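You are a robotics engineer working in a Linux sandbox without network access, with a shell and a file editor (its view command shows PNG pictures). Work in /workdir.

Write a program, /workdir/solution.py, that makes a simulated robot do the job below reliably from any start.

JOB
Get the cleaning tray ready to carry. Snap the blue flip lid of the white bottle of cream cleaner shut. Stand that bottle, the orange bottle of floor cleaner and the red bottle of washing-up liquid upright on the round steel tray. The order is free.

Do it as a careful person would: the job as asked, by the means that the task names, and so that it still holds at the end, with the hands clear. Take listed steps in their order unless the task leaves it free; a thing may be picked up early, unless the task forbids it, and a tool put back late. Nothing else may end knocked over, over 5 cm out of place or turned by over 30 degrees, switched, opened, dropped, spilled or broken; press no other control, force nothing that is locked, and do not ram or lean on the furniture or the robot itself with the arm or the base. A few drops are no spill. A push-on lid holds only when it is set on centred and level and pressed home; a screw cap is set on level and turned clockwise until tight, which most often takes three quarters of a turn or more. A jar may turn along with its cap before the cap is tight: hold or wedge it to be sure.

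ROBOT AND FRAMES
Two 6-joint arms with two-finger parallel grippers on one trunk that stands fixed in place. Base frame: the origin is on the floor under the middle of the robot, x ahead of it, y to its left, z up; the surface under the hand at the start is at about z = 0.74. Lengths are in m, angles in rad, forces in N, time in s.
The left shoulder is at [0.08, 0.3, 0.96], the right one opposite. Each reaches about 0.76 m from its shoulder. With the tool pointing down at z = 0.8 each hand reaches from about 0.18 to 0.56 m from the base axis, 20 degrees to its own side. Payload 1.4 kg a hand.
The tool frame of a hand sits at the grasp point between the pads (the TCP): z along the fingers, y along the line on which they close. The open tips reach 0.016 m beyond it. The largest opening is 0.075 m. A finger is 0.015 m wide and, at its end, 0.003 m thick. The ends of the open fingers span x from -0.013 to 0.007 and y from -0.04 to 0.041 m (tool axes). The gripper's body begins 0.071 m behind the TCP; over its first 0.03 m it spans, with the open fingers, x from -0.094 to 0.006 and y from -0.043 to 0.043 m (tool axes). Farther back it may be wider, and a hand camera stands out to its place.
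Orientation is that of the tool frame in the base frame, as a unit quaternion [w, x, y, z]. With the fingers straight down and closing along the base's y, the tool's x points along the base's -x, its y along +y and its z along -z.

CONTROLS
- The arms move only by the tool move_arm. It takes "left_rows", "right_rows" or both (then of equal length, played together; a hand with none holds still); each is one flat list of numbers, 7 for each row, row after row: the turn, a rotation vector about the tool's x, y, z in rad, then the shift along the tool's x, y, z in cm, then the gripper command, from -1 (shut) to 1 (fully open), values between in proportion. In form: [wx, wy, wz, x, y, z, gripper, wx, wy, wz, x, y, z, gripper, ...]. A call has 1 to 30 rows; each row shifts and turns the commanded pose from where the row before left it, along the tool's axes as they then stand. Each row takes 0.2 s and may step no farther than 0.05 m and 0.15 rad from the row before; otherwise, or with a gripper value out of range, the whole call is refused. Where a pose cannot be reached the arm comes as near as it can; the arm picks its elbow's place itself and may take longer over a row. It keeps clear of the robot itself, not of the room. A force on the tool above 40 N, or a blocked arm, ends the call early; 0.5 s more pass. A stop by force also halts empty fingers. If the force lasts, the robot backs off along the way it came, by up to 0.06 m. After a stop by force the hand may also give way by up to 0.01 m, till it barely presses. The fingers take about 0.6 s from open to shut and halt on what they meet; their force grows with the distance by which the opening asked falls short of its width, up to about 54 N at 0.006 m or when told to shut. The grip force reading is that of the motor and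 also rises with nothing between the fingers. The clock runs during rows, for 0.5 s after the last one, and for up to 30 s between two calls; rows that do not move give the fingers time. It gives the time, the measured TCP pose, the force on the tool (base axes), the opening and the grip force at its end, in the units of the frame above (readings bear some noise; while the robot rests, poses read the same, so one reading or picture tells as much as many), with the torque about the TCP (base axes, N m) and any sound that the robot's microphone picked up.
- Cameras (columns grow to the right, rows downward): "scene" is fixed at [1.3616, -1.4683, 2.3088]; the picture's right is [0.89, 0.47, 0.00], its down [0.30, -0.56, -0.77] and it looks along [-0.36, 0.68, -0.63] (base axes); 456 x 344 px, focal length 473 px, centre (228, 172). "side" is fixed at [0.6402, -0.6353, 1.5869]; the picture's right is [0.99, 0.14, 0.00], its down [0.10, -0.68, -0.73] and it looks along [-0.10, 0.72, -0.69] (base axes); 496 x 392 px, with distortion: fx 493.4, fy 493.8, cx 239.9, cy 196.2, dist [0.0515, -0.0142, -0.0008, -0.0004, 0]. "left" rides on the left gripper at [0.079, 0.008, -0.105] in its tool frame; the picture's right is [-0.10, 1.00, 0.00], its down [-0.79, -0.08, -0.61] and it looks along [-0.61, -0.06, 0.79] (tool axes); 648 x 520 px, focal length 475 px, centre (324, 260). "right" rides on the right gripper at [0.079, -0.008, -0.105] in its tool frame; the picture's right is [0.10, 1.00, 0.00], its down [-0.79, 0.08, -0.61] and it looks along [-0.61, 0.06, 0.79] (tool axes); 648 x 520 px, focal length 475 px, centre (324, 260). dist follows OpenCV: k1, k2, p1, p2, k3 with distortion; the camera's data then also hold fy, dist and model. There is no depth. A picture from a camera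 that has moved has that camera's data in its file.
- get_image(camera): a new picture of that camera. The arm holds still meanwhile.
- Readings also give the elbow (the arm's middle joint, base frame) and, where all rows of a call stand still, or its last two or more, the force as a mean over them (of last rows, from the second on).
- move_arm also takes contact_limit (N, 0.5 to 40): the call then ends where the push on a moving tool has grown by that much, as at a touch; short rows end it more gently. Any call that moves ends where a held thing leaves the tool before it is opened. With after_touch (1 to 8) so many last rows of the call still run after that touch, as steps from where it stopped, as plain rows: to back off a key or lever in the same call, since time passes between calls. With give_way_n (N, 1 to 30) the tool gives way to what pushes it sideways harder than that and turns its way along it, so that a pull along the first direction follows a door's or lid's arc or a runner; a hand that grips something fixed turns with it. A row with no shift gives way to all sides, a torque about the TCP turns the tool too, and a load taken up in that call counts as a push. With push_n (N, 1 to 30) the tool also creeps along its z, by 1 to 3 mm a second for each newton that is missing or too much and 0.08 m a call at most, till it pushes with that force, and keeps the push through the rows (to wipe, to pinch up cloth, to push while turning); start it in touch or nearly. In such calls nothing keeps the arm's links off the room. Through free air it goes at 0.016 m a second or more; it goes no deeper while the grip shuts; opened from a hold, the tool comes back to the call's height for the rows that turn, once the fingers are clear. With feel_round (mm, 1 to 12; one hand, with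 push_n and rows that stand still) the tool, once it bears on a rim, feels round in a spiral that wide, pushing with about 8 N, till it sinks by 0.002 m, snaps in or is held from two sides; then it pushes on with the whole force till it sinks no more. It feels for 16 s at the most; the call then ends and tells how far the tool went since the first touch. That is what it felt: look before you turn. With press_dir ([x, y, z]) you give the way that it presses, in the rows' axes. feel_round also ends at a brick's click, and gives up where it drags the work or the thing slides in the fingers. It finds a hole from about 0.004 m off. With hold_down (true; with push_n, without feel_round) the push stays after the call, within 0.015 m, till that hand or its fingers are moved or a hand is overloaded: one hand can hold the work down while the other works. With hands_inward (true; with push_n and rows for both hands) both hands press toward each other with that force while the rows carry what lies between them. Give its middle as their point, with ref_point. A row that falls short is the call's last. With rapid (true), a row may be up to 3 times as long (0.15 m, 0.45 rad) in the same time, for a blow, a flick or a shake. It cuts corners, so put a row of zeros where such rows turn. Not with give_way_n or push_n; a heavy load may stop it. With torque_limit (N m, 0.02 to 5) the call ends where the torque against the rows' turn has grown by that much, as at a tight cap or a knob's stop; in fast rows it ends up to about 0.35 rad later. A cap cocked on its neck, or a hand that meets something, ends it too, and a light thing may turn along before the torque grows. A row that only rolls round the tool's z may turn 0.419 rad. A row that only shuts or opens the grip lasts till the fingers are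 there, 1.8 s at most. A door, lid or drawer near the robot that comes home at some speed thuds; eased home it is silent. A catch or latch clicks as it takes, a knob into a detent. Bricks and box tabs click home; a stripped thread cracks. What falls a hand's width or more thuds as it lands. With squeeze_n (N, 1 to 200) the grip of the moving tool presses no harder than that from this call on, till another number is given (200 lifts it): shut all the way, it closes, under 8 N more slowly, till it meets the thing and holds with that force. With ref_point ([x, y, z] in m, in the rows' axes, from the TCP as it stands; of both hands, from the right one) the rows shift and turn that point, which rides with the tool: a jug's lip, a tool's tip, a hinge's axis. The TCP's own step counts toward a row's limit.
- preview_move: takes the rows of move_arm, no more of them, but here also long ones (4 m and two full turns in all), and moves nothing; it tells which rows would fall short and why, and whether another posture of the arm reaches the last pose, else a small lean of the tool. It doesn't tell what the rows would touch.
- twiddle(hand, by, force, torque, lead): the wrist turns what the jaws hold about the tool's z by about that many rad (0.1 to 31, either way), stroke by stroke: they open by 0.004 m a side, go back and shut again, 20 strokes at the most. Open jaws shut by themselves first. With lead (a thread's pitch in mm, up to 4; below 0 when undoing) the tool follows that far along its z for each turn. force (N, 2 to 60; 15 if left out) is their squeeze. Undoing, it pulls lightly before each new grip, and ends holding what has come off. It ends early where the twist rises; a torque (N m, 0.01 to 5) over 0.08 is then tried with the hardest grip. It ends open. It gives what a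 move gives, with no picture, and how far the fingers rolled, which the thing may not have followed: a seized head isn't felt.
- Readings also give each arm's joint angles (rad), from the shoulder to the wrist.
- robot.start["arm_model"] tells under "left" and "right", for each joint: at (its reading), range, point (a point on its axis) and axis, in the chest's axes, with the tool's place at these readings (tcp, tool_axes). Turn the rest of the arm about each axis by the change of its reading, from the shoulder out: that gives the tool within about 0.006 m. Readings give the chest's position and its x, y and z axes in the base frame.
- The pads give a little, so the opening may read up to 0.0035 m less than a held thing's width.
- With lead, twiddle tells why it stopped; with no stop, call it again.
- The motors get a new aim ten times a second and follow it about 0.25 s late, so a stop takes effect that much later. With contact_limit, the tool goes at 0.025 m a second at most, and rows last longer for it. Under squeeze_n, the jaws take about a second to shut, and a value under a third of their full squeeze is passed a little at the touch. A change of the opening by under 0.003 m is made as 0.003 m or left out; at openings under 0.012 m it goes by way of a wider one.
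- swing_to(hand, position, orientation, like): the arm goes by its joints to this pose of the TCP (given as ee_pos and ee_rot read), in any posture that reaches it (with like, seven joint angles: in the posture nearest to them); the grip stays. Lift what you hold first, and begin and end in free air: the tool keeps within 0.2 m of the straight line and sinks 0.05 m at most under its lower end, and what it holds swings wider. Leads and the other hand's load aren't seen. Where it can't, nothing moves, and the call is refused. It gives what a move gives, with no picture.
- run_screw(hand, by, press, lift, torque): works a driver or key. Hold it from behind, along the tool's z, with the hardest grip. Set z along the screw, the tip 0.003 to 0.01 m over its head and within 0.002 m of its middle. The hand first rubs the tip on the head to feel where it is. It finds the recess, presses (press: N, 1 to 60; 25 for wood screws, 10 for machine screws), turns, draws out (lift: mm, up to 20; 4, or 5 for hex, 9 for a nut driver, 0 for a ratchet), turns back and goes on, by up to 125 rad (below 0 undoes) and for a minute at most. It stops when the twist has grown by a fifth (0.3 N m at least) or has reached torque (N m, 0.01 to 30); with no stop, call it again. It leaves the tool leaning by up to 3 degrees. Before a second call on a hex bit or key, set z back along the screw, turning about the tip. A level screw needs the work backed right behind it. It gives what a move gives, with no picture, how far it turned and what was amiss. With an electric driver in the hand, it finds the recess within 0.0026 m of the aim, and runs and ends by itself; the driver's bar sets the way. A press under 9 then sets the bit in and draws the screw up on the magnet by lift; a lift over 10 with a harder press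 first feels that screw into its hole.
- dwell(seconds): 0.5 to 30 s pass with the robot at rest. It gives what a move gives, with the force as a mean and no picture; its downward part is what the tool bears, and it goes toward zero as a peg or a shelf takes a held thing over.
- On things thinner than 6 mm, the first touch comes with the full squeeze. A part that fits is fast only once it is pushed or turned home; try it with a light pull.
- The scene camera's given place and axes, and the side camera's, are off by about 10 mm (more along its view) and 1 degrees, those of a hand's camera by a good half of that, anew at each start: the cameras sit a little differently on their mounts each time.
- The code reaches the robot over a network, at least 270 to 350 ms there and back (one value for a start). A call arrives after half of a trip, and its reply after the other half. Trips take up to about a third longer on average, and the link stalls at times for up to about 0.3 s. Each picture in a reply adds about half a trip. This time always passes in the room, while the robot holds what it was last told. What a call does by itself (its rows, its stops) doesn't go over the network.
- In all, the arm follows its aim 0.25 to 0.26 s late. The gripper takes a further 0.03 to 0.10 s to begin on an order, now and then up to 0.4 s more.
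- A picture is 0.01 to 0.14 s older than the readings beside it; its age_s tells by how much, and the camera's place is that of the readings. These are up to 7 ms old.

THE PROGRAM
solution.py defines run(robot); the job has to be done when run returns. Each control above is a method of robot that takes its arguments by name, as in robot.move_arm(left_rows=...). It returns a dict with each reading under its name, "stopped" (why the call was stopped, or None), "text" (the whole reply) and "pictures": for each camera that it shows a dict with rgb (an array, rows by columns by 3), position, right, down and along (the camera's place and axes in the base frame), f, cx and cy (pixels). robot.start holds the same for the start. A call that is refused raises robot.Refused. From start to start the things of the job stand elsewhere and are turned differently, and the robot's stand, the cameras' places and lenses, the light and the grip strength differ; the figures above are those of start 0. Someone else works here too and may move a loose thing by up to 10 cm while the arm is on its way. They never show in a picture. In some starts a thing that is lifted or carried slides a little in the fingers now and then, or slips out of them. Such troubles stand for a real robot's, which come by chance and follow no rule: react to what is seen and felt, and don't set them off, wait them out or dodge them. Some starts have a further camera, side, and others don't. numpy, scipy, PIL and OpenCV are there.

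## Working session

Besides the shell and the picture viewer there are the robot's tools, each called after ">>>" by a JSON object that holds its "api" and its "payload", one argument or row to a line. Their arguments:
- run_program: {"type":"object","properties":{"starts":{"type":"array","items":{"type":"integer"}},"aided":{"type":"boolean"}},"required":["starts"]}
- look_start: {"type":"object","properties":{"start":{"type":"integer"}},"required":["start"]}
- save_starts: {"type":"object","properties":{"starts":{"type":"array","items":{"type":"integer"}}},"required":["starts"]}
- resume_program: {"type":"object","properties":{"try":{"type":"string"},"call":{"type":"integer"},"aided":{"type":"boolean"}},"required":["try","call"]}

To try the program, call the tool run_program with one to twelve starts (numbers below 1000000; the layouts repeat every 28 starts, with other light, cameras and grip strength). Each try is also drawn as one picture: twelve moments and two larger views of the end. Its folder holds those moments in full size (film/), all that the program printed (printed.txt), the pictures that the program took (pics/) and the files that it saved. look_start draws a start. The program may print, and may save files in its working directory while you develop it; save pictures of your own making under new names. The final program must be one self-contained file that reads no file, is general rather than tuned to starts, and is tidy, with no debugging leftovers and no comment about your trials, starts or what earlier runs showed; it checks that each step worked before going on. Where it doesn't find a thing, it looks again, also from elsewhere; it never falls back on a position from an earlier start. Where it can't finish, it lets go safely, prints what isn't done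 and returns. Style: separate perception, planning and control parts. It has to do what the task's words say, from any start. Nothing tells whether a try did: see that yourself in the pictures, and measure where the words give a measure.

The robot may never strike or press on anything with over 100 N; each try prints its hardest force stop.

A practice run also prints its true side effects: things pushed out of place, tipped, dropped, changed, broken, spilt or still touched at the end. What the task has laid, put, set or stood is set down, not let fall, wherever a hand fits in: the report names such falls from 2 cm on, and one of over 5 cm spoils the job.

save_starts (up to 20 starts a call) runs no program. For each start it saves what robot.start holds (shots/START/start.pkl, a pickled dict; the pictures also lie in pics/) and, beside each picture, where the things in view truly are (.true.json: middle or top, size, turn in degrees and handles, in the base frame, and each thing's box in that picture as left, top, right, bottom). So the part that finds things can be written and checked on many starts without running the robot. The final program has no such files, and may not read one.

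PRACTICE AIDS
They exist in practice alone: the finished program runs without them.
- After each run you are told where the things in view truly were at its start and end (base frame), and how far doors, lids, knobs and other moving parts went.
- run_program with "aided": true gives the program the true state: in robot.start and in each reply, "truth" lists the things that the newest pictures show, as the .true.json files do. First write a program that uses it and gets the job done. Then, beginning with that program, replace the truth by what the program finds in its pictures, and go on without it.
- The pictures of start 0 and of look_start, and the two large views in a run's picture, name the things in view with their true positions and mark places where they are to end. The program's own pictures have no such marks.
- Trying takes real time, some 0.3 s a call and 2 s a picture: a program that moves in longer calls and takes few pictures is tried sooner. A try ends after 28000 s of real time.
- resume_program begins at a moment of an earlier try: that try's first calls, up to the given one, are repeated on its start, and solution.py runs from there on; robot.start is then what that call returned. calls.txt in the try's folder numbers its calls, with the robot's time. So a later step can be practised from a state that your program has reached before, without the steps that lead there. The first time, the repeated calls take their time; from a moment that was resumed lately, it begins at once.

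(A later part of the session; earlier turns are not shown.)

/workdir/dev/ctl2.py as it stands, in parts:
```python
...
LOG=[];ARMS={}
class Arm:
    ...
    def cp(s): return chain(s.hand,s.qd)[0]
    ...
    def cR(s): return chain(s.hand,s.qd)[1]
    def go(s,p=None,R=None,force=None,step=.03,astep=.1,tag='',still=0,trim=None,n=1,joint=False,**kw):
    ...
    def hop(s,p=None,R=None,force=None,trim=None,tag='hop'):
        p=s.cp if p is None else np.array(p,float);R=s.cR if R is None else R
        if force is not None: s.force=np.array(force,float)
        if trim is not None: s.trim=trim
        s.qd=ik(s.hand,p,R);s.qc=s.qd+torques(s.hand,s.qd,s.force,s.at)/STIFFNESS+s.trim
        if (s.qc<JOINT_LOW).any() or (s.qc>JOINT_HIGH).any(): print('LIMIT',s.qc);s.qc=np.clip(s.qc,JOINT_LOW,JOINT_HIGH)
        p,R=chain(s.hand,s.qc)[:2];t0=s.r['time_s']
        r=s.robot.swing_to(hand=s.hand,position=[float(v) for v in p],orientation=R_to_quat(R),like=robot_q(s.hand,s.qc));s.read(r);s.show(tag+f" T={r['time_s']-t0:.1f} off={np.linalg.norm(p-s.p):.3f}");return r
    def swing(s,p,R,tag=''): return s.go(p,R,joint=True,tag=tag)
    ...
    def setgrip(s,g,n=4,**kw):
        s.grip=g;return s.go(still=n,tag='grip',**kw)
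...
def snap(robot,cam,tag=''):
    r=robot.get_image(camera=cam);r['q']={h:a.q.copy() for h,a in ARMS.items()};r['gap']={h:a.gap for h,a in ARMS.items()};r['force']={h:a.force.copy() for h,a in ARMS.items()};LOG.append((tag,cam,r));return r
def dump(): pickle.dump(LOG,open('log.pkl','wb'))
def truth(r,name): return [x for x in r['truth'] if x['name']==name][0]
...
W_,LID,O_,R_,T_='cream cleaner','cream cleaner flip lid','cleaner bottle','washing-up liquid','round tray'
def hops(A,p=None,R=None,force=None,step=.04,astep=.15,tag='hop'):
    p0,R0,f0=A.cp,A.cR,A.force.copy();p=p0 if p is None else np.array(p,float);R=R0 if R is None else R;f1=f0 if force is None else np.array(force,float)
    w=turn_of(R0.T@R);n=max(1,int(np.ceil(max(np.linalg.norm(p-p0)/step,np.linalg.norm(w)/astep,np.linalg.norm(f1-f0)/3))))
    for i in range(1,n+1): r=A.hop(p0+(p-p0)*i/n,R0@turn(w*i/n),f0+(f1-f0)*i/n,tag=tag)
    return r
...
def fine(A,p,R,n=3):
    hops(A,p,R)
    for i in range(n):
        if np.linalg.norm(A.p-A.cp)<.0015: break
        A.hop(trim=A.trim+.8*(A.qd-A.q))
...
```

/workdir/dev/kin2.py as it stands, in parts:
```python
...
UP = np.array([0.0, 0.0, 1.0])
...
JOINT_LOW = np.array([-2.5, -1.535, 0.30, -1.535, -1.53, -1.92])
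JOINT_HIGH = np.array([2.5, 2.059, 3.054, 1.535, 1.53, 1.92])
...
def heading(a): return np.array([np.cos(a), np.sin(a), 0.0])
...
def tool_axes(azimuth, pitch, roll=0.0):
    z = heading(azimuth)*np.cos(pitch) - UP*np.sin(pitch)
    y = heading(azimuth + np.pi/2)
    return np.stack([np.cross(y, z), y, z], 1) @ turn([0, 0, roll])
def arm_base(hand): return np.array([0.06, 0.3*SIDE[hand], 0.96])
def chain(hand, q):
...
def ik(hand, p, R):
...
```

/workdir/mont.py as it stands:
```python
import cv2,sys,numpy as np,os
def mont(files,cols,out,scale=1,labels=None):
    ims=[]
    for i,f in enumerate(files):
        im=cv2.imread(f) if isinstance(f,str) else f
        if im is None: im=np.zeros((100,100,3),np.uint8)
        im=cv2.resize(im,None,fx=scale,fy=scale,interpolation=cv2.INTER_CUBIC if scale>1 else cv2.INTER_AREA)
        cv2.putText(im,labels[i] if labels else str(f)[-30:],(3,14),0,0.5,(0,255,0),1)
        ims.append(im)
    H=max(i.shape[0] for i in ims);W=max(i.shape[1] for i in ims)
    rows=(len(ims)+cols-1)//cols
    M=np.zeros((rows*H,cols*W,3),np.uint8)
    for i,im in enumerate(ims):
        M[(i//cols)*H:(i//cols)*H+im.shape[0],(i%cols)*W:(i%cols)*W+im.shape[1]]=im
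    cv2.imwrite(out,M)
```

```bash
cd /workdir; cat > dev/lay.py <<'E'
import json,pickle,numpy as np
def layout(s):
    out={}
    for cam in ('scene','side','left','right'):
        t=json.load(open(f'/workdir/shots/{s}/pics/000_{cam}.true.json'))['things']
        for x in t: out.setdefault(x['name'],x)
    return out
if __name__=='__main__':
  B={'L':np.array([.06,.3]),'R':np.array([.06,-.3])}
  for s in range(40):
    L=layout(s);row=f'{s:2d} '
    for k,n in (('W','cream cleaner'),('O','cleaner bottle'),('R','washing-up liquid'),('T','round tray')):
        c=np.array(L[n]['centre'][:2]);row+=f"{k} {c[0]:.2f},{c[1]:+.2f} y{L[n]['yaw']:+4.0f} [{np.linalg.norm(c-B['L']):.2f} {np.linalg.norm(c-B['R']):.2f}] | "
    print(row,[k for k in L if k not in('cream cleaner','cleaner bottle','washing-up liquid','round tray','lid','cream cleaner flip lid')])
E
python dev/lay.py; cat shots/0/pics/000_side.json; cat shots/0/pics/000_side.true.json | head -30
```

```text
 0 W 0.48,+0.02 y +25 [0.50 0.52] | O 0.55,+0.12 y +38 [0.52 0.64] | R 0.78,+0.21 y +82 [0.73 0.88] | T 0.67,-0.13 y -62 [0.75 0.63] |  []
 1 W 0.49,-0.23 y -23 [0.68 0.43] | O 0.54,+0.10 y  +0 [0.52 0.62] | R 0.79,+0.23 y +69 [0.73 0.90] | T 0.81,-0.11 y -56 [0.85 0.77] |  []
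 2 W 0.46,-0.14 y -62 [0.59 0.43] | O 0.52,+0.04 y-108 [0.53 0.57] | R 0.41,+0.24 y-136 [0.36 0.64] | T 0.81,+0.14 y-149 [0.77 0.87] |  []
 3 W 0.53,+0.04 y-166 [0.54 0.58] | O 0.58,+0.14 y -62 [0.55 0.68] | R 0.77,+0.19 y -72 [0.72 0.86] | T 0.76,-0.26 y -58 [0.89 0.70] |  []
 4 W 0.42,+0.36 y+126 [0.37 0.75] | O 0.32,+0.60 y+139 [0.40 0.94] | R 0.29,+0.74 y +55 [0.50 1.07] | T 0.57,+0.71 y-121 [0.66 1.14] |  []
 5 W 0.53,-0.25 y-138 [0.72 0.47] | O 0.49,-0.04 y -88 [0.55 0.51] | R 0.59,+0.22 y+178 [0.54 0.74] | T 0.78,-0.02 y +12 [0.79 0.77] |  []
 6 W 0.67,-0.26 y -78 [0.83 0.61] | O 0.47,-0.10 y -43 [0.57 0.45] | R 0.33,+0.01 y +47 [0.39 0.41] | T 0.71,+0.10 y+162 [0.68 0.77] |  []
 7 W 0.48,-0.05 y+178 [0.55 0.49] | O 0.59,+0.15 y -33 [0.56 0.70] | R 0.81,+0.38 y  +0 [0.75 1.01] | T 0.80,-0.13 y +96 [0.86 0.76] |  []
 8 W 0.48,+0.04 y -59 [0.49 0.54] | O 0.38,+0.23 y +23 [0.33 0.62] | R 0.35,+0.36 y -44 [0.30 0.72] | T 0.74,+0.09 y -98 [0.71 0.79] |  []
 9 W 0.51,-0.26 y-128 [0.72 0.45] | O 0.58,+0.03 y-173 [0.59 0.62] | R 0.57,+0.20 y +29 [0.52 0.72] | T 0.75,-0.20 y+179 [0.86 0.70] |  []
10 W 0.32,+0.17 y -18 [0.28 0.54] | O 0.49,+0.38 y -88 [0.44 0.80] | R 0.63,+0.48 y -28 [0.60 0.97] | T 0.70,+0.09 y -33 [0.68 0.75] |  []
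11 W 0.41,-0.27 y-121 [0.67 0.36] | O 0.49,-0.16 y  -5 [0.63 0.45] | R 0.56,+0.21 y-155 [0.50 0.71] | T 0.82,-0.18 y +58 [0.90 0.77] |  []
12 W 0.51,+0.01 y-134 [0.53 0.55] | O 0.61,+0.14 y -21 [0.58 0.70] | R 0.75,+0.18 y -24 [0.70 0.84] | T 0.76,-0.30 y -29 [0.92 0.70] |  []
13 W 0.48,+0.10 y -37 [0.46 0.58] | O 0.41,+0.20 y +57 [0.36 0.61] | R 0.37,+0.50 y+105 [0.37 0.85] | T 0.69,+0.44 y-100 [0.64 0.97] |  []
14 W 0.55,+0.02 y +36 [0.57 0.59] | O 0.33,+0.12 y  -2 [0.32 0.50] | R 0.18,+0.51 y+137 [0.24 0.81] | T 0.69,+0.30 y +93 [0.63 0.87] |  []
15 W 0.49,-0.16 y -98 [0.63 0.46] | O 0.51,+0.18 y -96 [0.47 0.66] | R 0.35,+0.29 y-174 [0.29 0.66] | T 0.73,+0.14 y +90 [0.69 0.80] |  []
16 W 0.63,-0.16 y-158 [0.73 0.59] | O 0.48,+0.07 y +73 [0.48 0.56] | R 0.47,+0.24 y -14 [0.42 0.68] | T 0.79,+0.08 y-137 [0.76 0.82] |  []
17 W 0.50,-0.13 y-101 [0.61 0.47] | O 0.32,+0.22 y-180 [0.27 0.58] | R 0.36,+0.30 y+176 [0.30 0.67] | T 0.76,-0.03 y+128 [0.77 0.75] |  []
18 W 0.52,-0.06 y+118 [0.59 0.52] | O 0.52,+0.08 y +98 [0.51 0.60] | R 0.51,+0.21 y  +1 [0.46 0.68] | T 0.79,-0.03 y -75 [0.80 0.78] |  []
19 W 0.49,-0.14 y -84 [0.62 0.46] | O 0.46,+0.23 y+157 [0.41 0.67] | R 0.66,+0.30 y +25 [0.60 0.85] | T 0.74,-0.04 y -63 [0.76 0.73] |  []
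20 W 0.63,-0.17 y-100 [0.74 0.59] | O 0.48,-0.07 y -55 [0.56 0.48] | R 0.46,+0.09 y -25 [0.45 0.55] | T 0.67,+0.22 y -27 [0.61 0.80] |  []
21 W 0.52,+0.00 y-151 [0.55 0.55] | O 0.67,+0.16 y +93 [0.62 0.76] | R 0.80,+0.14 y -46 [0.76 0.86] | T 0.76,-0.24 y +70 [0.88 0.70] |  []
22 W 0.46,+0.01 y-164 [0.49 0.51] | O 0.67,+0.12 y  -8 [0.64 0.74] | R 0.80,+0.26 y+139 [0.74 0.93] | T 0.82,-0.19 y -24 [0.91 0.77] |  []
23 W 0.48,-0.23 y-100 [0.67 0.43] | O 0.49,+0.08 y-115 [0.48 0.58] | R 0.49,+0.30 y  +7 [0.43 0.74] | T 0.79,+0.03 y+106 [0.78 0.80] |  []
24 W 0.78,-0.24 y+178 [0.90 0.72] | O 0.57,-0.10 y +84 [0.65 0.55] | R 0.38,+0.14 y +16 [0.36 0.54] | T 0.80,+0.14 y +28 [0.75 0.86] |  []
25 W 0.43,-0.09 y +12 [0.54 0.43] | O 0.60,+0.09 y +21 [0.58 0.67] | R 0.78,+0.28 y+118 [0.72 0.92] | T 0.75,-0.17 y +28 [0.83 0.70] |  []
26 W 0.46,+0.05 y+157 [0.48 0.53] | O 0.56,+0.11 y +93 [0.54 0.65] | R 0.63,+0.26 y -82 [0.57 0.79] | T 0.69,-0.17 y  -2 [0.79 0.64] |  []
27 W 0.44,-0.32 y +56 [0.73 0.38] | O 0.42,-0.15 y -15 [0.58 0.39] | R 0.58,+0.03 y-129 [0.59 0.62] | T 0.79,-0.26 y -18 [0.92 0.73] |  []
28 W 0.48,+0.02 y +25 [0.50 0.52] | O 0.55,+0.12 y +38 [0.52 0.64] | R 0.78,+0.21 y +82 [0.73 0.88] | T 0.67,-0.13 y -62 [0.75 0.63] |  []
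29 W 0.49,-0.23 y -23 [0.68 0.43] | O 0.54,+0.10 y  +0 [0.52 0.62] | R 0.79,+0.23 y +69 [0.73 0.90] | T 0.81,-0.11 y -56 [0.85 0.77] |  []
30 W 0.46,-0.14 y -62 [0.59 0.43] | O 0.52,+0.04 y-108 [0.53 0.57] | R 0.41,+0.24 y-136 [0.36 0.64] | T 0.81,+0.14 y-149 [0.77 0.87] |  []
31 W 0.53,+0.04 y-166 [0.54 0.58] | O 0.58,+0.14 y -62 [0.55 0.68] | R 0.77,+0.19 y -72 [0.72 0.86] | T 0.76,-0.26 y -58 [0.89 0.70] |  []
32 W 0.42,+0.36 y+126 [0.37 0.75] | O 0.32,+0.60 y+138 [0.40 0.94] | R 0.29,+0.74 y +55 [0.50 1.07] | T 0.57,+0.71 y-121 [0.66 1.14] |  []
33 W 0.53,-0.25 y-138 [0.72 0.47] | O 0.49,-0.04 y -88 [0.55 0.51] | R 0.59,+0.22 y+178 [0.54 0.74] | T 0.78,-0.02 y +12 [0.79 0.77] |  []
34 W 0.67,-0.26 y -78 [0.83 0.61] | O 0.47,-0.10 y -43 [0.57 0.45] | R 0.33,+0.01 y +47 [0.39 0.41] | T 0.71,+0.10 y+162 [0.68 0.77] |  []
35 W 0.48,-0.05 y+178 [0.55 0.49] | O 0.59,+0.15 y -33 [0.56 0.70] | R 0.81,+0.38 y  +0 [0.75 1.01] | T 0.80,-0.13 y +96 [0.86 0.76] |  []
36 W 0.48,+0.04 y -59 [0.49 0.54] | O 0.38,+0.23 y +23 [0.33 0.62] | R 0.35,+0.36 y -44 [0.30 0.72] | T 0.74,+0.09 y -98 [0.71 0.79] |  []
37 W 0.51,-0.26 y-128 [0.72 0.45] | O 0.58,+0.03 y-173 [0.59 0.62] | R 0.57,+0.20 y +29 [0.52 0.72] | T 0.75,-0.20 y+179 [0.86 0.70] |  []
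38 W 0.32,+0.17 y -18 [0.28 0.54] | O 0.49,+0.38 y -88 [0.44 0.80] | R 0.63,+0.48 y -28 [0.60 0.97] | T 0.70,+0.09 y -33 [0.68 0.75] |  []
39 W 0.41,-0.27 y-121 [0.67 0.36] | O 0.49,-0.16 y  -5 [0.63 0.45] | R 0.56,+0.21 y-155 [0.50 0.71] | T 0.82,-0.18 y +58 [0.90 0.77] |  []
{"position": [0.6402, -0.6353, 1.5869], "right": [0.9895, 0.1442, 0.0], "down": [0.0993, -0.6811, -0.7255], "along": [-0.1046, 0.7179, -0.6883], "f": 493.4, "cx": 239.9, "cy": 196.2, "fy": 493.8, "dist": [0.0515, -0.0142, -0.0008, -0.0004, 0], "model": "radial", "age_s": 0.046}{"time_s": 0.0, "things": [{"name": "cream cleaner flip lid", "centre": [0.463, 0.045, 0.964], "handles": [[0.461, 0.049, 0.986]], "moves": "turns", "axis": [-0.91, -0.42, 0.0], "pivot": [0.467, 0.036, 0.947], "now": 110.0, "shut_open": [0.0, 150.0], "box": [192, 169, 213, 192]}, {"name": "cream cleaner", "centre": [0.476, 0.018, 0.843], "size": [0.08, 0.046, 0.205], "yaw": 25.0, "tilt": 0, "foot_top_z": [0.74, 0.945], "box": [188, 192, 229, 275]}, {"name": "round tray", "centre": [0.67, -0.132, 0.763], "size": [0.3, 0.285, 0.046], "yaw": -62.0, "tilt": 0, "foot_top_z": [0.74, 0.786], "box": [217, 264, 380, 399]}, {"name": "cleaner bottle", "centre": [0.547, 0.12, 0.864], "size": [0.1, 0.062, 0.248], "yaw": 38.0, "tilt": 0, "foot_top_z": [0.74, 0.988], "box": [228, 163, 274, 247]}, {"name": "washing-up liquid", "centre": [0.784, 0.207, 0.852], "size": [0.078, 0.05, 0.225], "yaw": 82.0, "tilt": 0, "foot_top_z": [0.74, 0.965], "box": [343, 143, 376, 231]}, {"name": "lid", "centre": [0.547, 0.12, 0.979], "size": [0.04, 0.04, 0.024], "yaw": 38.0, "tilt": 0, "foot_top_z": [0.967, 0.991], "box": [242, 144, 261, 166]}]}
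```

View /workdir/start0/pics/000_side.png

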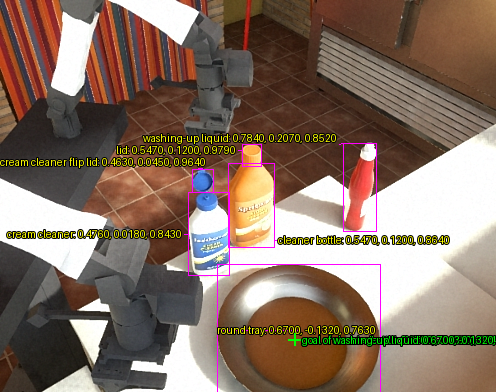

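```bash
cd /workdir; cat > dev/p8.py <<'E'
def run(robot):
  try: run2(robot)
  finally: dump()
def run2(robot):
    A=Arm(robot,'left');B=Arm(robot,'right');Arm.show=lambda s,t:None
    for X in (A,B):
        X.go(X.cp+[0,0,.08],tag='up');X.go(X.cp+[0,0,.12],tool_axes(0,1.0),tag='up')
    B.swing((.40,-.2,1.09),tool_axes(.9,.95))
    X=A;name=R_;Wt=5.4;z=.952;pitch=.2
    def pose(g):
        d=g-arm_base(X.hand);return tool_axes(np.arctan2(d[1],d[0]),pitch)
    first=True
    for off in [(0,0),(-.045,0),(-.055,0),(-.065,0),(-.075,0),(0,-.06),(0,-.07),(0,-.08),(0,.07),(0,.08),(.06,0)]:
        r=snap(robot,'side');t=truth(r,name);c=np.array(t['centre']);T=np.array(truth(r,T_)['centre'])
        g=np.array([c[0],c[1],z+t['foot_top_z'][0]-.74]);R=pose(g)
        if first: X.swing(g-R[:,2]*.09+[0,0,.06],R);X.go(g-R[:,2]*.05,R)
        fine(X,g,R);X.setgrip(-1);g0=X.gap;p0=X.p.copy()
        hops(X,force=UP*Wt);r=hops(X,g+[0,0,.07 if first else .03]);first=False
        if r['stopped']: print(r['stopped']);return
        d=np.array([T[0]+off[0],T[1]+off[1],X.cp[2]]);hops(X,d,pose(d));d[2]=z+.004+.02;hops(X,d)
        for k in range(4):
            d[2]-=.004;X.hop(d,trim=X.trim+.6*(X.qd-X.q))
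        h=truth(snap(robot,'side'),name);snap(robot,'right')
        print('off',off,'gap',g0,'hang tcp',X.p.round(4),'want',d.round(4),'true',h['centre'],h['tilt'],h['foot_top_z'])
        d[2]-=.008;X.hop(d);hops(X,force=UP*Wt*.5);hops(X,force=UP*0)
        h=truth(snap(robot,'side'),name);print('    down tcp',X.p.round(4),h['centre'],h['tilt'],h['foot_top_z'])
        X.setgrip(1,n=2)
        r=snap(robot,'side');h=truth(r,name);t=truth(r,T_);print('    open tcp',X.p.round(4),h['centre'],h['yaw'],h['tilt'],h['foot_top_z'],'tray',t['centre'],t['tilt'],'rel',np.array(h['centre'])[:2]-t['centre'][:2])
        X.trim=np.zeros(6)
        if h['tilt']>20: return
E
cat dev/kin2.py dev/ctl2.py dev/p8.py > solution.py
```

```text
(no output)
```

>>> {"api": "run_program", "payload": {
  "starts": [48],
  "aided": true
}}

```text
start 48: the program ran to its end; ended at 288 s after 271 calls; force stops 0; side effects: none; picture: runs/016_start48/film.png
truly, at the start (base frame, m): cream cleaner flip lid middle [0.662, -0.178, 0.964], turned to 110.0 degrees (shut 0.0, open 150.0); cream cleaner middle [0.632, -0.173, 0.843], turned -100.0 degrees; round tray middle [0.666, 0.223, 0.763], turned -27.0 degrees; cleaner bottle middle [0.482, -0.075, 0.864], turned -55.0 degrees; washing-up liquid middle [0.457, 0.085, 0.852], turned -25.0 degrees; lid middle [0.482, -0.075, 0.979], turned -55.0 degrees
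truly, at the end (base frame, m): cream cleaner flip lid middle [0.662, -0.178, 0.964], turned to 110.0 degrees (shut 0.0, open 150.0); cream cleaner middle [0.632, -0.173, 0.843], turned -100.0 degrees; round tray middle [0.666, 0.223, 0.763], turned -27.0 degrees; cleaner bottle middle [0.482, -0.075, 0.864], turned -55.0 degrees; washing-up liquid middle [0.726, 0.223, 0.857], turned 1.0 degrees; lid middle [0.482, -0.075, 0.979], turned -55.0 degrees
truly, parts that move: cream cleaner flip lid turns from 0 (shut) to 150 (open) degrees: 110 at the start, 110 to 110 on the way, 110 at the end
975]
    down tcp [0.6022 0.2226 0.9555] [0.604, 0.225, 0.857] 1 [0.744, 0.971]
    open tcp [0.6017 0.2225 0.955 ] [0.607, 0.222, 0.857] -2.0 1 [0.744, 0.97] tray [0.666, 0.223, 0.763] 0 rel [-0.059 -0.001]
off (-0.075, 0) gap 0.0296 hang tcp [0.5928 0.2229 0.9679] want [0.591 0.223 0.96 ] true [0.595, 0.224, 0.869] 2 [0.755, 0.982]
    down tcp [0.5927 0.2226 0.9549] [0.599, 0.223, 0.858] 4 [0.743, 0.973]
    open tcp [0.5895 0.2232 0.9469] [0.606, 0.222, 0.857] -1.0 1 [0.744, 0.97] tray [0.666, 0.223, 0.763] 0 rel [-0.06  -0.001]
off (0, -0.06) gap 0.0292 hang tcp [0.666  0.1624 0.9615] want [0.666 0.163 0.96 ] true [0.666, 0.166, 0.857] 1 [0.744, 0.97]
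    down tcp [0.6668 0.1609 0.9575] [0.67, 0.165, 0.857] 1 [0.744, 0.97]
    open tcp [0.6666 0.1612 0.9542] [0.67, 0.163, 0.857] -6.0 0 [0.744, 0.969] tray [0.666, 0.223, 0.763] 0 rel [ 0.004 -0.06 ]
off (0, -0.07) gap 0.0296 hang tcp [0.6661 0.1524 0.9679] want [0.666 0.153 0.96 ] true [0.667, 0.154, 0.865] 1 [0.752, 0.978]
    down tcp [0.6643 0.1509 0.9572] [0.666, 0.155, 0.857] 1 [0.744, 0.97]
    open tcp [0.6643 0.1514 0.9573] [0.666, 0.152, 0.857] -7.0 0 [0.744, 0.969] tray [0.666, 0.223, 0.763] 0 rel [ 0.    -0.071]
off (0, -0.08) gap 0.0296 hang tcp [0.6669 0.144  0.9685] want [0.666 0.143 0.96 ] true [0.668, 0.148, 0.865] 1 [0.752, 0.979]
    down tcp [0.667  0.1464 0.9569] [0.669, 0.153, 0.857] 1 [0.744, 0.97]
    open tcp [0.6672 0.1479 0.9575] [0.67, 0.152, 0.856] -7.0 0 [0.744, 0.969] tray [0.666, 0.223, 0.763] 0 rel [ 0.004 -0.071]
off (0, 0.07) gap 0.0296 hang tcp [0.6663 0.2936 0.9664] want [0.666 0.293 0.96 ] true [0.667, 0.295, 0.865] 1 [0.752, 0.978]
    down tcp [0.6651 0.2922 0.9557] [0.667, 0.295, 0.857] 1 [0.744, 0.97]
    open tcp [0.6646 0.2927 0.9545] [0.667, 0.292, 0.857] 7.0 1 [0.744, 0.97] tray [0.666, 0.223, 0.763] 0 rel [0.001 0.069]
off (0, 0.08) gap 0.0296 hang tcp [0.6664 0.3038 0.9652] want [0.666 0.303 0.96 ] true [0.666, 0.304, 0.864] 1 [0.751, 0.977]
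    down tcp [0.6661 0.3022 0.9549] [0.666, 0.301, 0.857] 2 [0.744, 0.97]
    open tcp [0.6661 0.3023 0.9542] [0.667, 0.298, 0.857] 7.0 0 [0.744, 0.969] tray [0.666, 0.223, 0.763] 0 rel [0.001 0.075]
off (0.06, 0) gap 0.0296 hang tcp [0.7259 0.2224 0.9616] want [0.726 0.223 0.96 ] true [0.724, 0.226, 0.859] 1 [0.746, 0.972]
    down tcp [0.7268 0.222  0.9559] [0.727, 0.226, 0.857] 1 [0.744, 0.97]
    open tcp [0.7264 0.2221 0.9518] [0.726, 0.223, 0.857] 1.0 0 [0.744, 0.969] tray [0.666, 0.223, 0.763] 0 rel [0.06 0.  ]
```

```bash
cd /workdir; cat runs/016_start48/printed.txt; ls runs/016_start48/pics | head -50
```

```text
off (0, 0) gap 0.0296 hang tcp [0.6656 0.2233 0.9597] want [0.666 0.223 0.96 ] true [0.665, 0.223, 0.857] 1 [0.744, 0.97]
    down tcp [0.667  0.2227 0.9562] [0.668, 0.223, 0.857] 1 [0.744, 0.97]
    open tcp [0.667  0.2228 0.9561] [0.669, 0.221, 0.857] -4.0 0 [0.744, 0.969] tray [0.666, 0.223, 0.763] 0 rel [ 0.003 -0.002]
off (-0.045, 0) gap 0.0296 hang tcp [0.6214 0.2228 0.9606] want [0.621 0.223 0.96 ] true [0.621, 0.226, 0.859] 1 [0.747, 0.972]
    down tcp [0.6215 0.2224 0.9551] [0.622, 0.225, 0.857] 1 [0.744, 0.97]
    open tcp [0.621  0.2223 0.9521] [0.623, 0.223, 0.857] -3.0 0 [0.744, 0.969] tray [0.666, 0.223, 0.763] 0 rel [-0.043  0.   ]
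off (-0.055, 0) gap 0.0296 hang tcp [0.6106 0.2232 0.9606] want [0.611 0.223 0.96 ] true [0.61, 0.225, 0.86] 1 [0.747, 0.973]
    down tcp [0.6116 0.2227 0.9547] [0.613, 0.225, 0.857] 1 [0.744, 0.97]
    open tcp [0.6102 0.2224 0.9506] [0.614, 0.224, 0.857] -2.0 0 [0.744, 0.969] tray [0.666, 0.223, 0.763] 0 rel [-0.052  0.001]
off (-0.065, 0) gap 0.0296 hang tcp [0.602  0.2229 0.9627] want [0.601 0.223 0.96 ] true [0.602, 0.226, 0.862] 1 [0.749, 0.975]
    down tcp [0.6022 0.2226 0.9555] [0.604, 0.225, 0.857] 1 [0.744, 0.971]
    open tcp [0.6017 0.2225 0.955 ] [0.607, 0.222, 0.857] -2.0 1 [0.744, 0.97] tray [0.666, 0.223, 0.763] 0 rel [-0.059 -0.001]
off (-0.075, 0) gap 0.0296 hang tcp [0.5928 0.2229 0.9679] want [0.591 0.223 0.96 ] true [0.595, 0.224, 0.869] 2 [0.755, 0.982]
    down tcp [0.5927 0.2226 0.9549] [0.599, 0.223, 0.858] 4 [0.743, 0.973]
    open tcp [0.5895 0.2232 0.9469] [0.606, 0.222, 0.857] -1.0 1 [0.744, 0.97] tray [0.666, 0.223, 0.763] 0 rel [-0.06  -0.001]
off (0, -0.06) gap 0.0292 hang tcp [0.666  0.1624 0.9615] want [0.666 0.163 0.96 ] true [0.666, 0.166, 0.857] 1 [0.744, 0.97]
    down tcp [0.6668 0.1609 0.9575] [0.67, 0.165, 0.857] 1 [0.744, 0.97]
    open tcp [0.6666 0.1612 0.9542] [0.67, 0.163, 0.857] -6.0 0 [0.744, 0.969] tray [0.666, 0.223, 0.763] 0 rel [ 0.004 -0.06 ]
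off (0, -0.07) gap 0.0296 hang tcp [0.6661 0.1524 0.9679] want [0.666 0.153 0.96 ] true [0.667, 0.154, 0.865] 1 [0.752, 0.978]
    down tcp [0.6643 0.1509 0.9572] [0.666, 0.155, 0.857] 1 [0.744, 0.97]
    open tcp [0.6643 0.1514 0.9573] [0.666, 0.152, 0.857] -7.0 0 [0.744, 0.969] tray [0.666, 0.223, 0.763] 0 rel [ 0.    -0.071]
off (0, -0.08) gap 0.0296 hang tcp [0.6669 0.144  0.9685] want [0.666 0.143 0.96 ] true [0.668, 0.148, 0.865] 1 [0.752, 0.979]
    down tcp [0.667  0.1464 0.9569] [0.669, 0.153, 0.857] 1 [0.744, 0.97]
    open tcp [0.6672 0.1479 0.9575] [0.67, 0.152, 0.856] -7.0 0 [0.744, 0.969] tray [0.666, 0.223, 0.763] 0 rel [ 0.004 -0.071]
off (0, 0.07) gap 0.0296 hang tcp [0.6663 0.2936 0.9664] want [0.666 0.293 0.96 ] true [0.667, 0.295, 0.865] 1 [0.752, 0.978]
    down tcp [0.6651 0.2922 0.9557] [0.667, 0.295, 0.857] 1 [0.744, 0.97]
    open tcp [0.6646 0.2927 0.9545] [0.667, 0.292, 0.857] 7.0 1 [0.744, 0.97] tray [0.666, 0.223, 0.763] 0 rel [0.001 0.069]
off (0, 0.08) gap 0.0296 hang tcp [0.6664 0.3038 0.9652] want [0.666 0.303 0.96 ] true [0.666, 0.304, 0.864] 1 [0.751, 0.977]
    down tcp [0.6661 0.3022 0.9549] [0.666, 0.301, 0.857] 2 [0.744, 0.97]
    open tcp [0.6661 0.3023 0.9542] [0.667, 0.298, 0.857] 7.0 0 [0.744, 0.969] tray [0.666, 0.223, 0.763] 0 rel [0.001 0.075]
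off (0.06, 0) gap 0.0296 hang tcp [0.7259 0.2224 0.9616] want [0.726 0.223 0.96 ] true [0.724, 0.226, 0.859] 1 [0.746, 0.972]
    down tcp [0.7268 0.222  0.9559] [0.727, 0.226, 0.857] 1 [0.744, 0.97]
    open tcp [0.7264 0.2221 0.9518] [0.726, 0.223, 0.857] 1.0 0 [0.744, 0.969] tray [0.666, 0.223, 0.763] 0 rel [0.06 0.  ]
000_left.json
000_left.png
000_right.json
000_right.png
000_scene.json
000_scene.png
000_side.json
000_side.png
007_side.json
007_side.png
039_side.json
039_side.png
040_right.json
040_right.png
044_side.json
044_side.png
047_side.json
047_side.png
048_side.json
048_side.png
067_side.json
067_side.png
068_right.json
068_right.png
073_side.json
073_side.png
075_side.json
075_side.png
076_side.json
076_side.png
094_side.json
094_side.png
095_right.json
095_right.png
100_side.json
100_side.png
103_side.json
103_side.png
104_side.json
104_side.png
119_side.json
119_side.png
120_right.json
120_right.png
125_side.json
125_side.png
127_side.json
127_side.png
128_side.json
128_side.png
```

```bash
cd /workdir; python -c "
from mont import mont
import glob
f=sorted(glob.glob('runs/005_start0/pics/*_left.png')+glob.glob('runs/005_start0/pics/*_right.png'))
print(f)
f2=sorted(glob.glob('runs/016_start48/pics/*_right.png'))
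mont(f[2:6]+f2[1:3],3,'v/a.png',0.8)
"
```

```text
['runs/005_start0/pics/000_left.png', 'runs/005_start0/pics/000_right.png', 'runs/005_start0/pics/007_left.png', 'runs/005_start0/pics/015_left.png', 'runs/005_start0/pics/016_right.png', 'runs/005_start0/pics/018_left.png', 'runs/005_start0/pics/019_right.png', 'runs/005_start0/pics/022_left.png', 'runs/005_start0/pics/023_right.png', 'runs/005_start0/pics/026_left.png', 'runs/005_start0/pics/028_left.png', 'runs/005_start0/pics/031_left.png', 'runs/005_start0/pics/033_left.png', 'runs/005_start0/pics/038_right.png', 'runs/005_start0/pics/039_left.png', 'runs/005_start0/pics/044_right.png', 'runs/005_start0/pics/046_right.png', 'runs/005_start0/pics/047_left.png', 'runs/005_start0/pics/050_right.png', 'runs/005_start0/pics/051_left.png', 'runs/005_start0/pics/053_left.png', 'runs/005_start0/pics/056_left.png', 'runs/005_start0/pics/058_left.png', 'runs/005_start0/pics/059_right.png', 'runs/005_start0/pics/062_left.png', 'runs/005_start0/pics/064_right.png', 'runs/005_start0/pics/066_left.png', 'runs/005_start0/pics/069_left.png', 'runs/005_start0/pics/071_left.png', 'runs/005_start0/pics/074_left.png', 'runs/005_start0/pics/076_left.png', 'runs/005_start0/pics/078_left.png', 'runs/005_start0/pics/081_left.png']
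```

View /workdir/v/a.png

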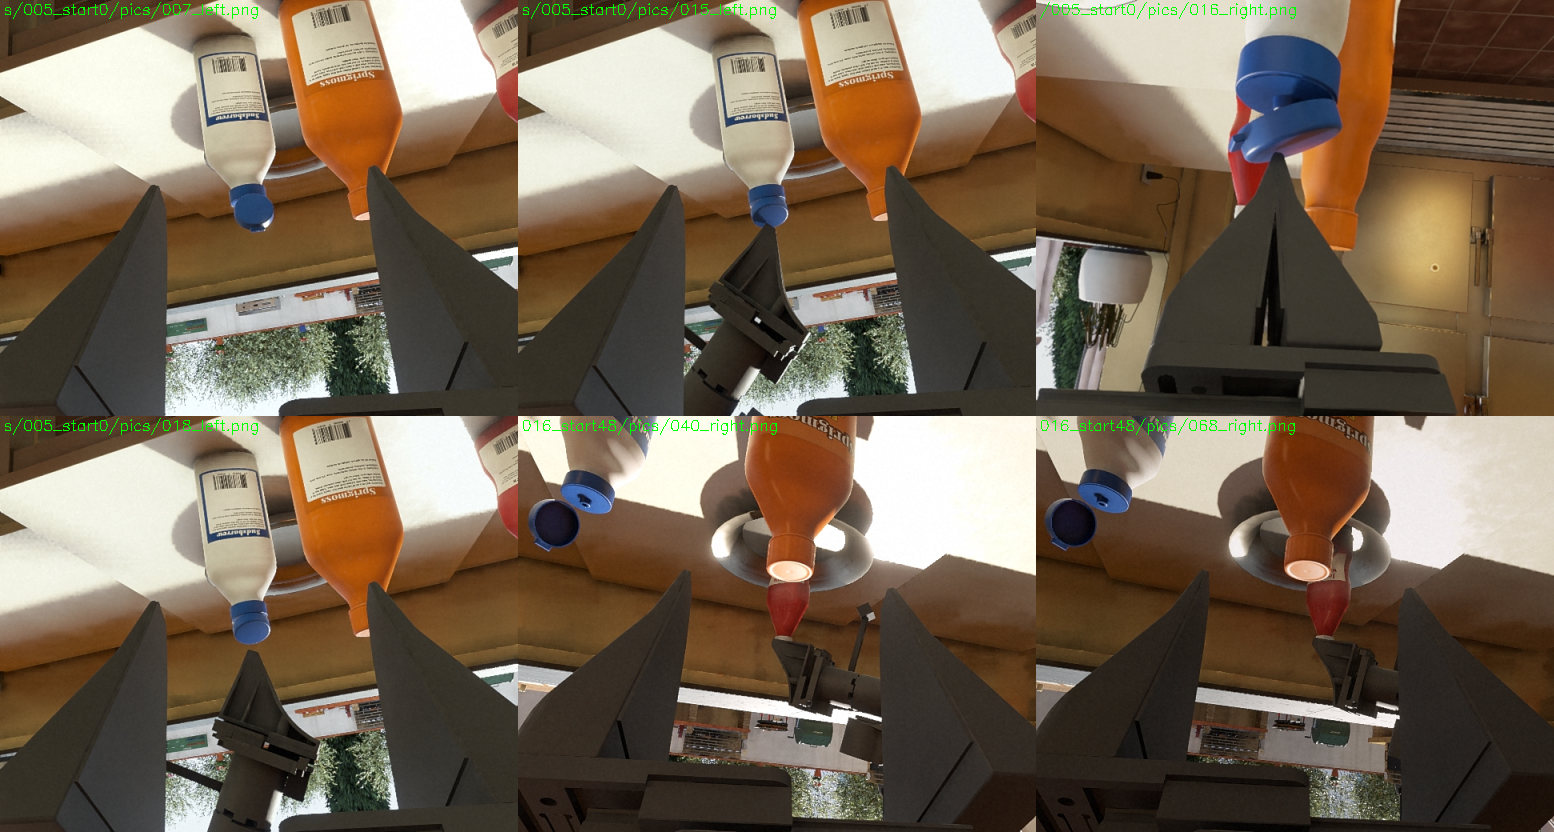

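```bash
cd /workdir; cat > dev/p9.py <<'E'
def run(robot):
  try: run2(robot)
  finally: dump()
def okq(q): return q is not None and (q>JOINT_LOW+.03).all() and (q<JOINT_HIGH-.03).all()
def run2(robot):
    LOG.append(('start','start',robot.start))
    A=Arm(robot,'left');B=Arm(robot,'right');Arm.show=lambda s,t:None
    for X in (A,B):
        p=X.cp.copy();az=np.arctan2(X.cR[1,1],X.cR[0,1])-np.pi/2;print(X.hand,p,az,X.q)
        for z in np.linspace(p[2],1.07,6)[1:]:
            for pitch in np.radians(np.arange(90,30,-2)):
                g=np.array([p[0],p[1],z]);R=tool_axes(az,pitch)
                if okq(ik(X.hand,g,R)): break
            X.hop(g,R)
    def out(X,az):
        az=np.radians(az);g=arm_base(X.hand)+.27*heading(az);g[2]=1.09;R=tool_axes(az,np.radians(72))
        q0,q1=X.qd.copy(),ik(X.hand,g,R);n=int(np.abs(q1-q0).max()/.45)+1
        for i in range(1,n+1): X.hop(*chain(X.hand,q0+(q1-q0)*i/n)[:2])
        snap(robot,X.hand,'survey')
    out(B,-25)
    for az in (-45,-10,25,60): out(A,az)
    snap(robot,'scene','survey')
    if 'side' in robot.start['pictures']: snap(robot,'side','survey')
    for az in (10,45): out(B,az)
    print(list(robot.start['pictures']),A.r['time_s'])
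E
cat dev/kin2.py dev/ctl2.py dev/p9.py > solution.py
```

```text
(no output)
```

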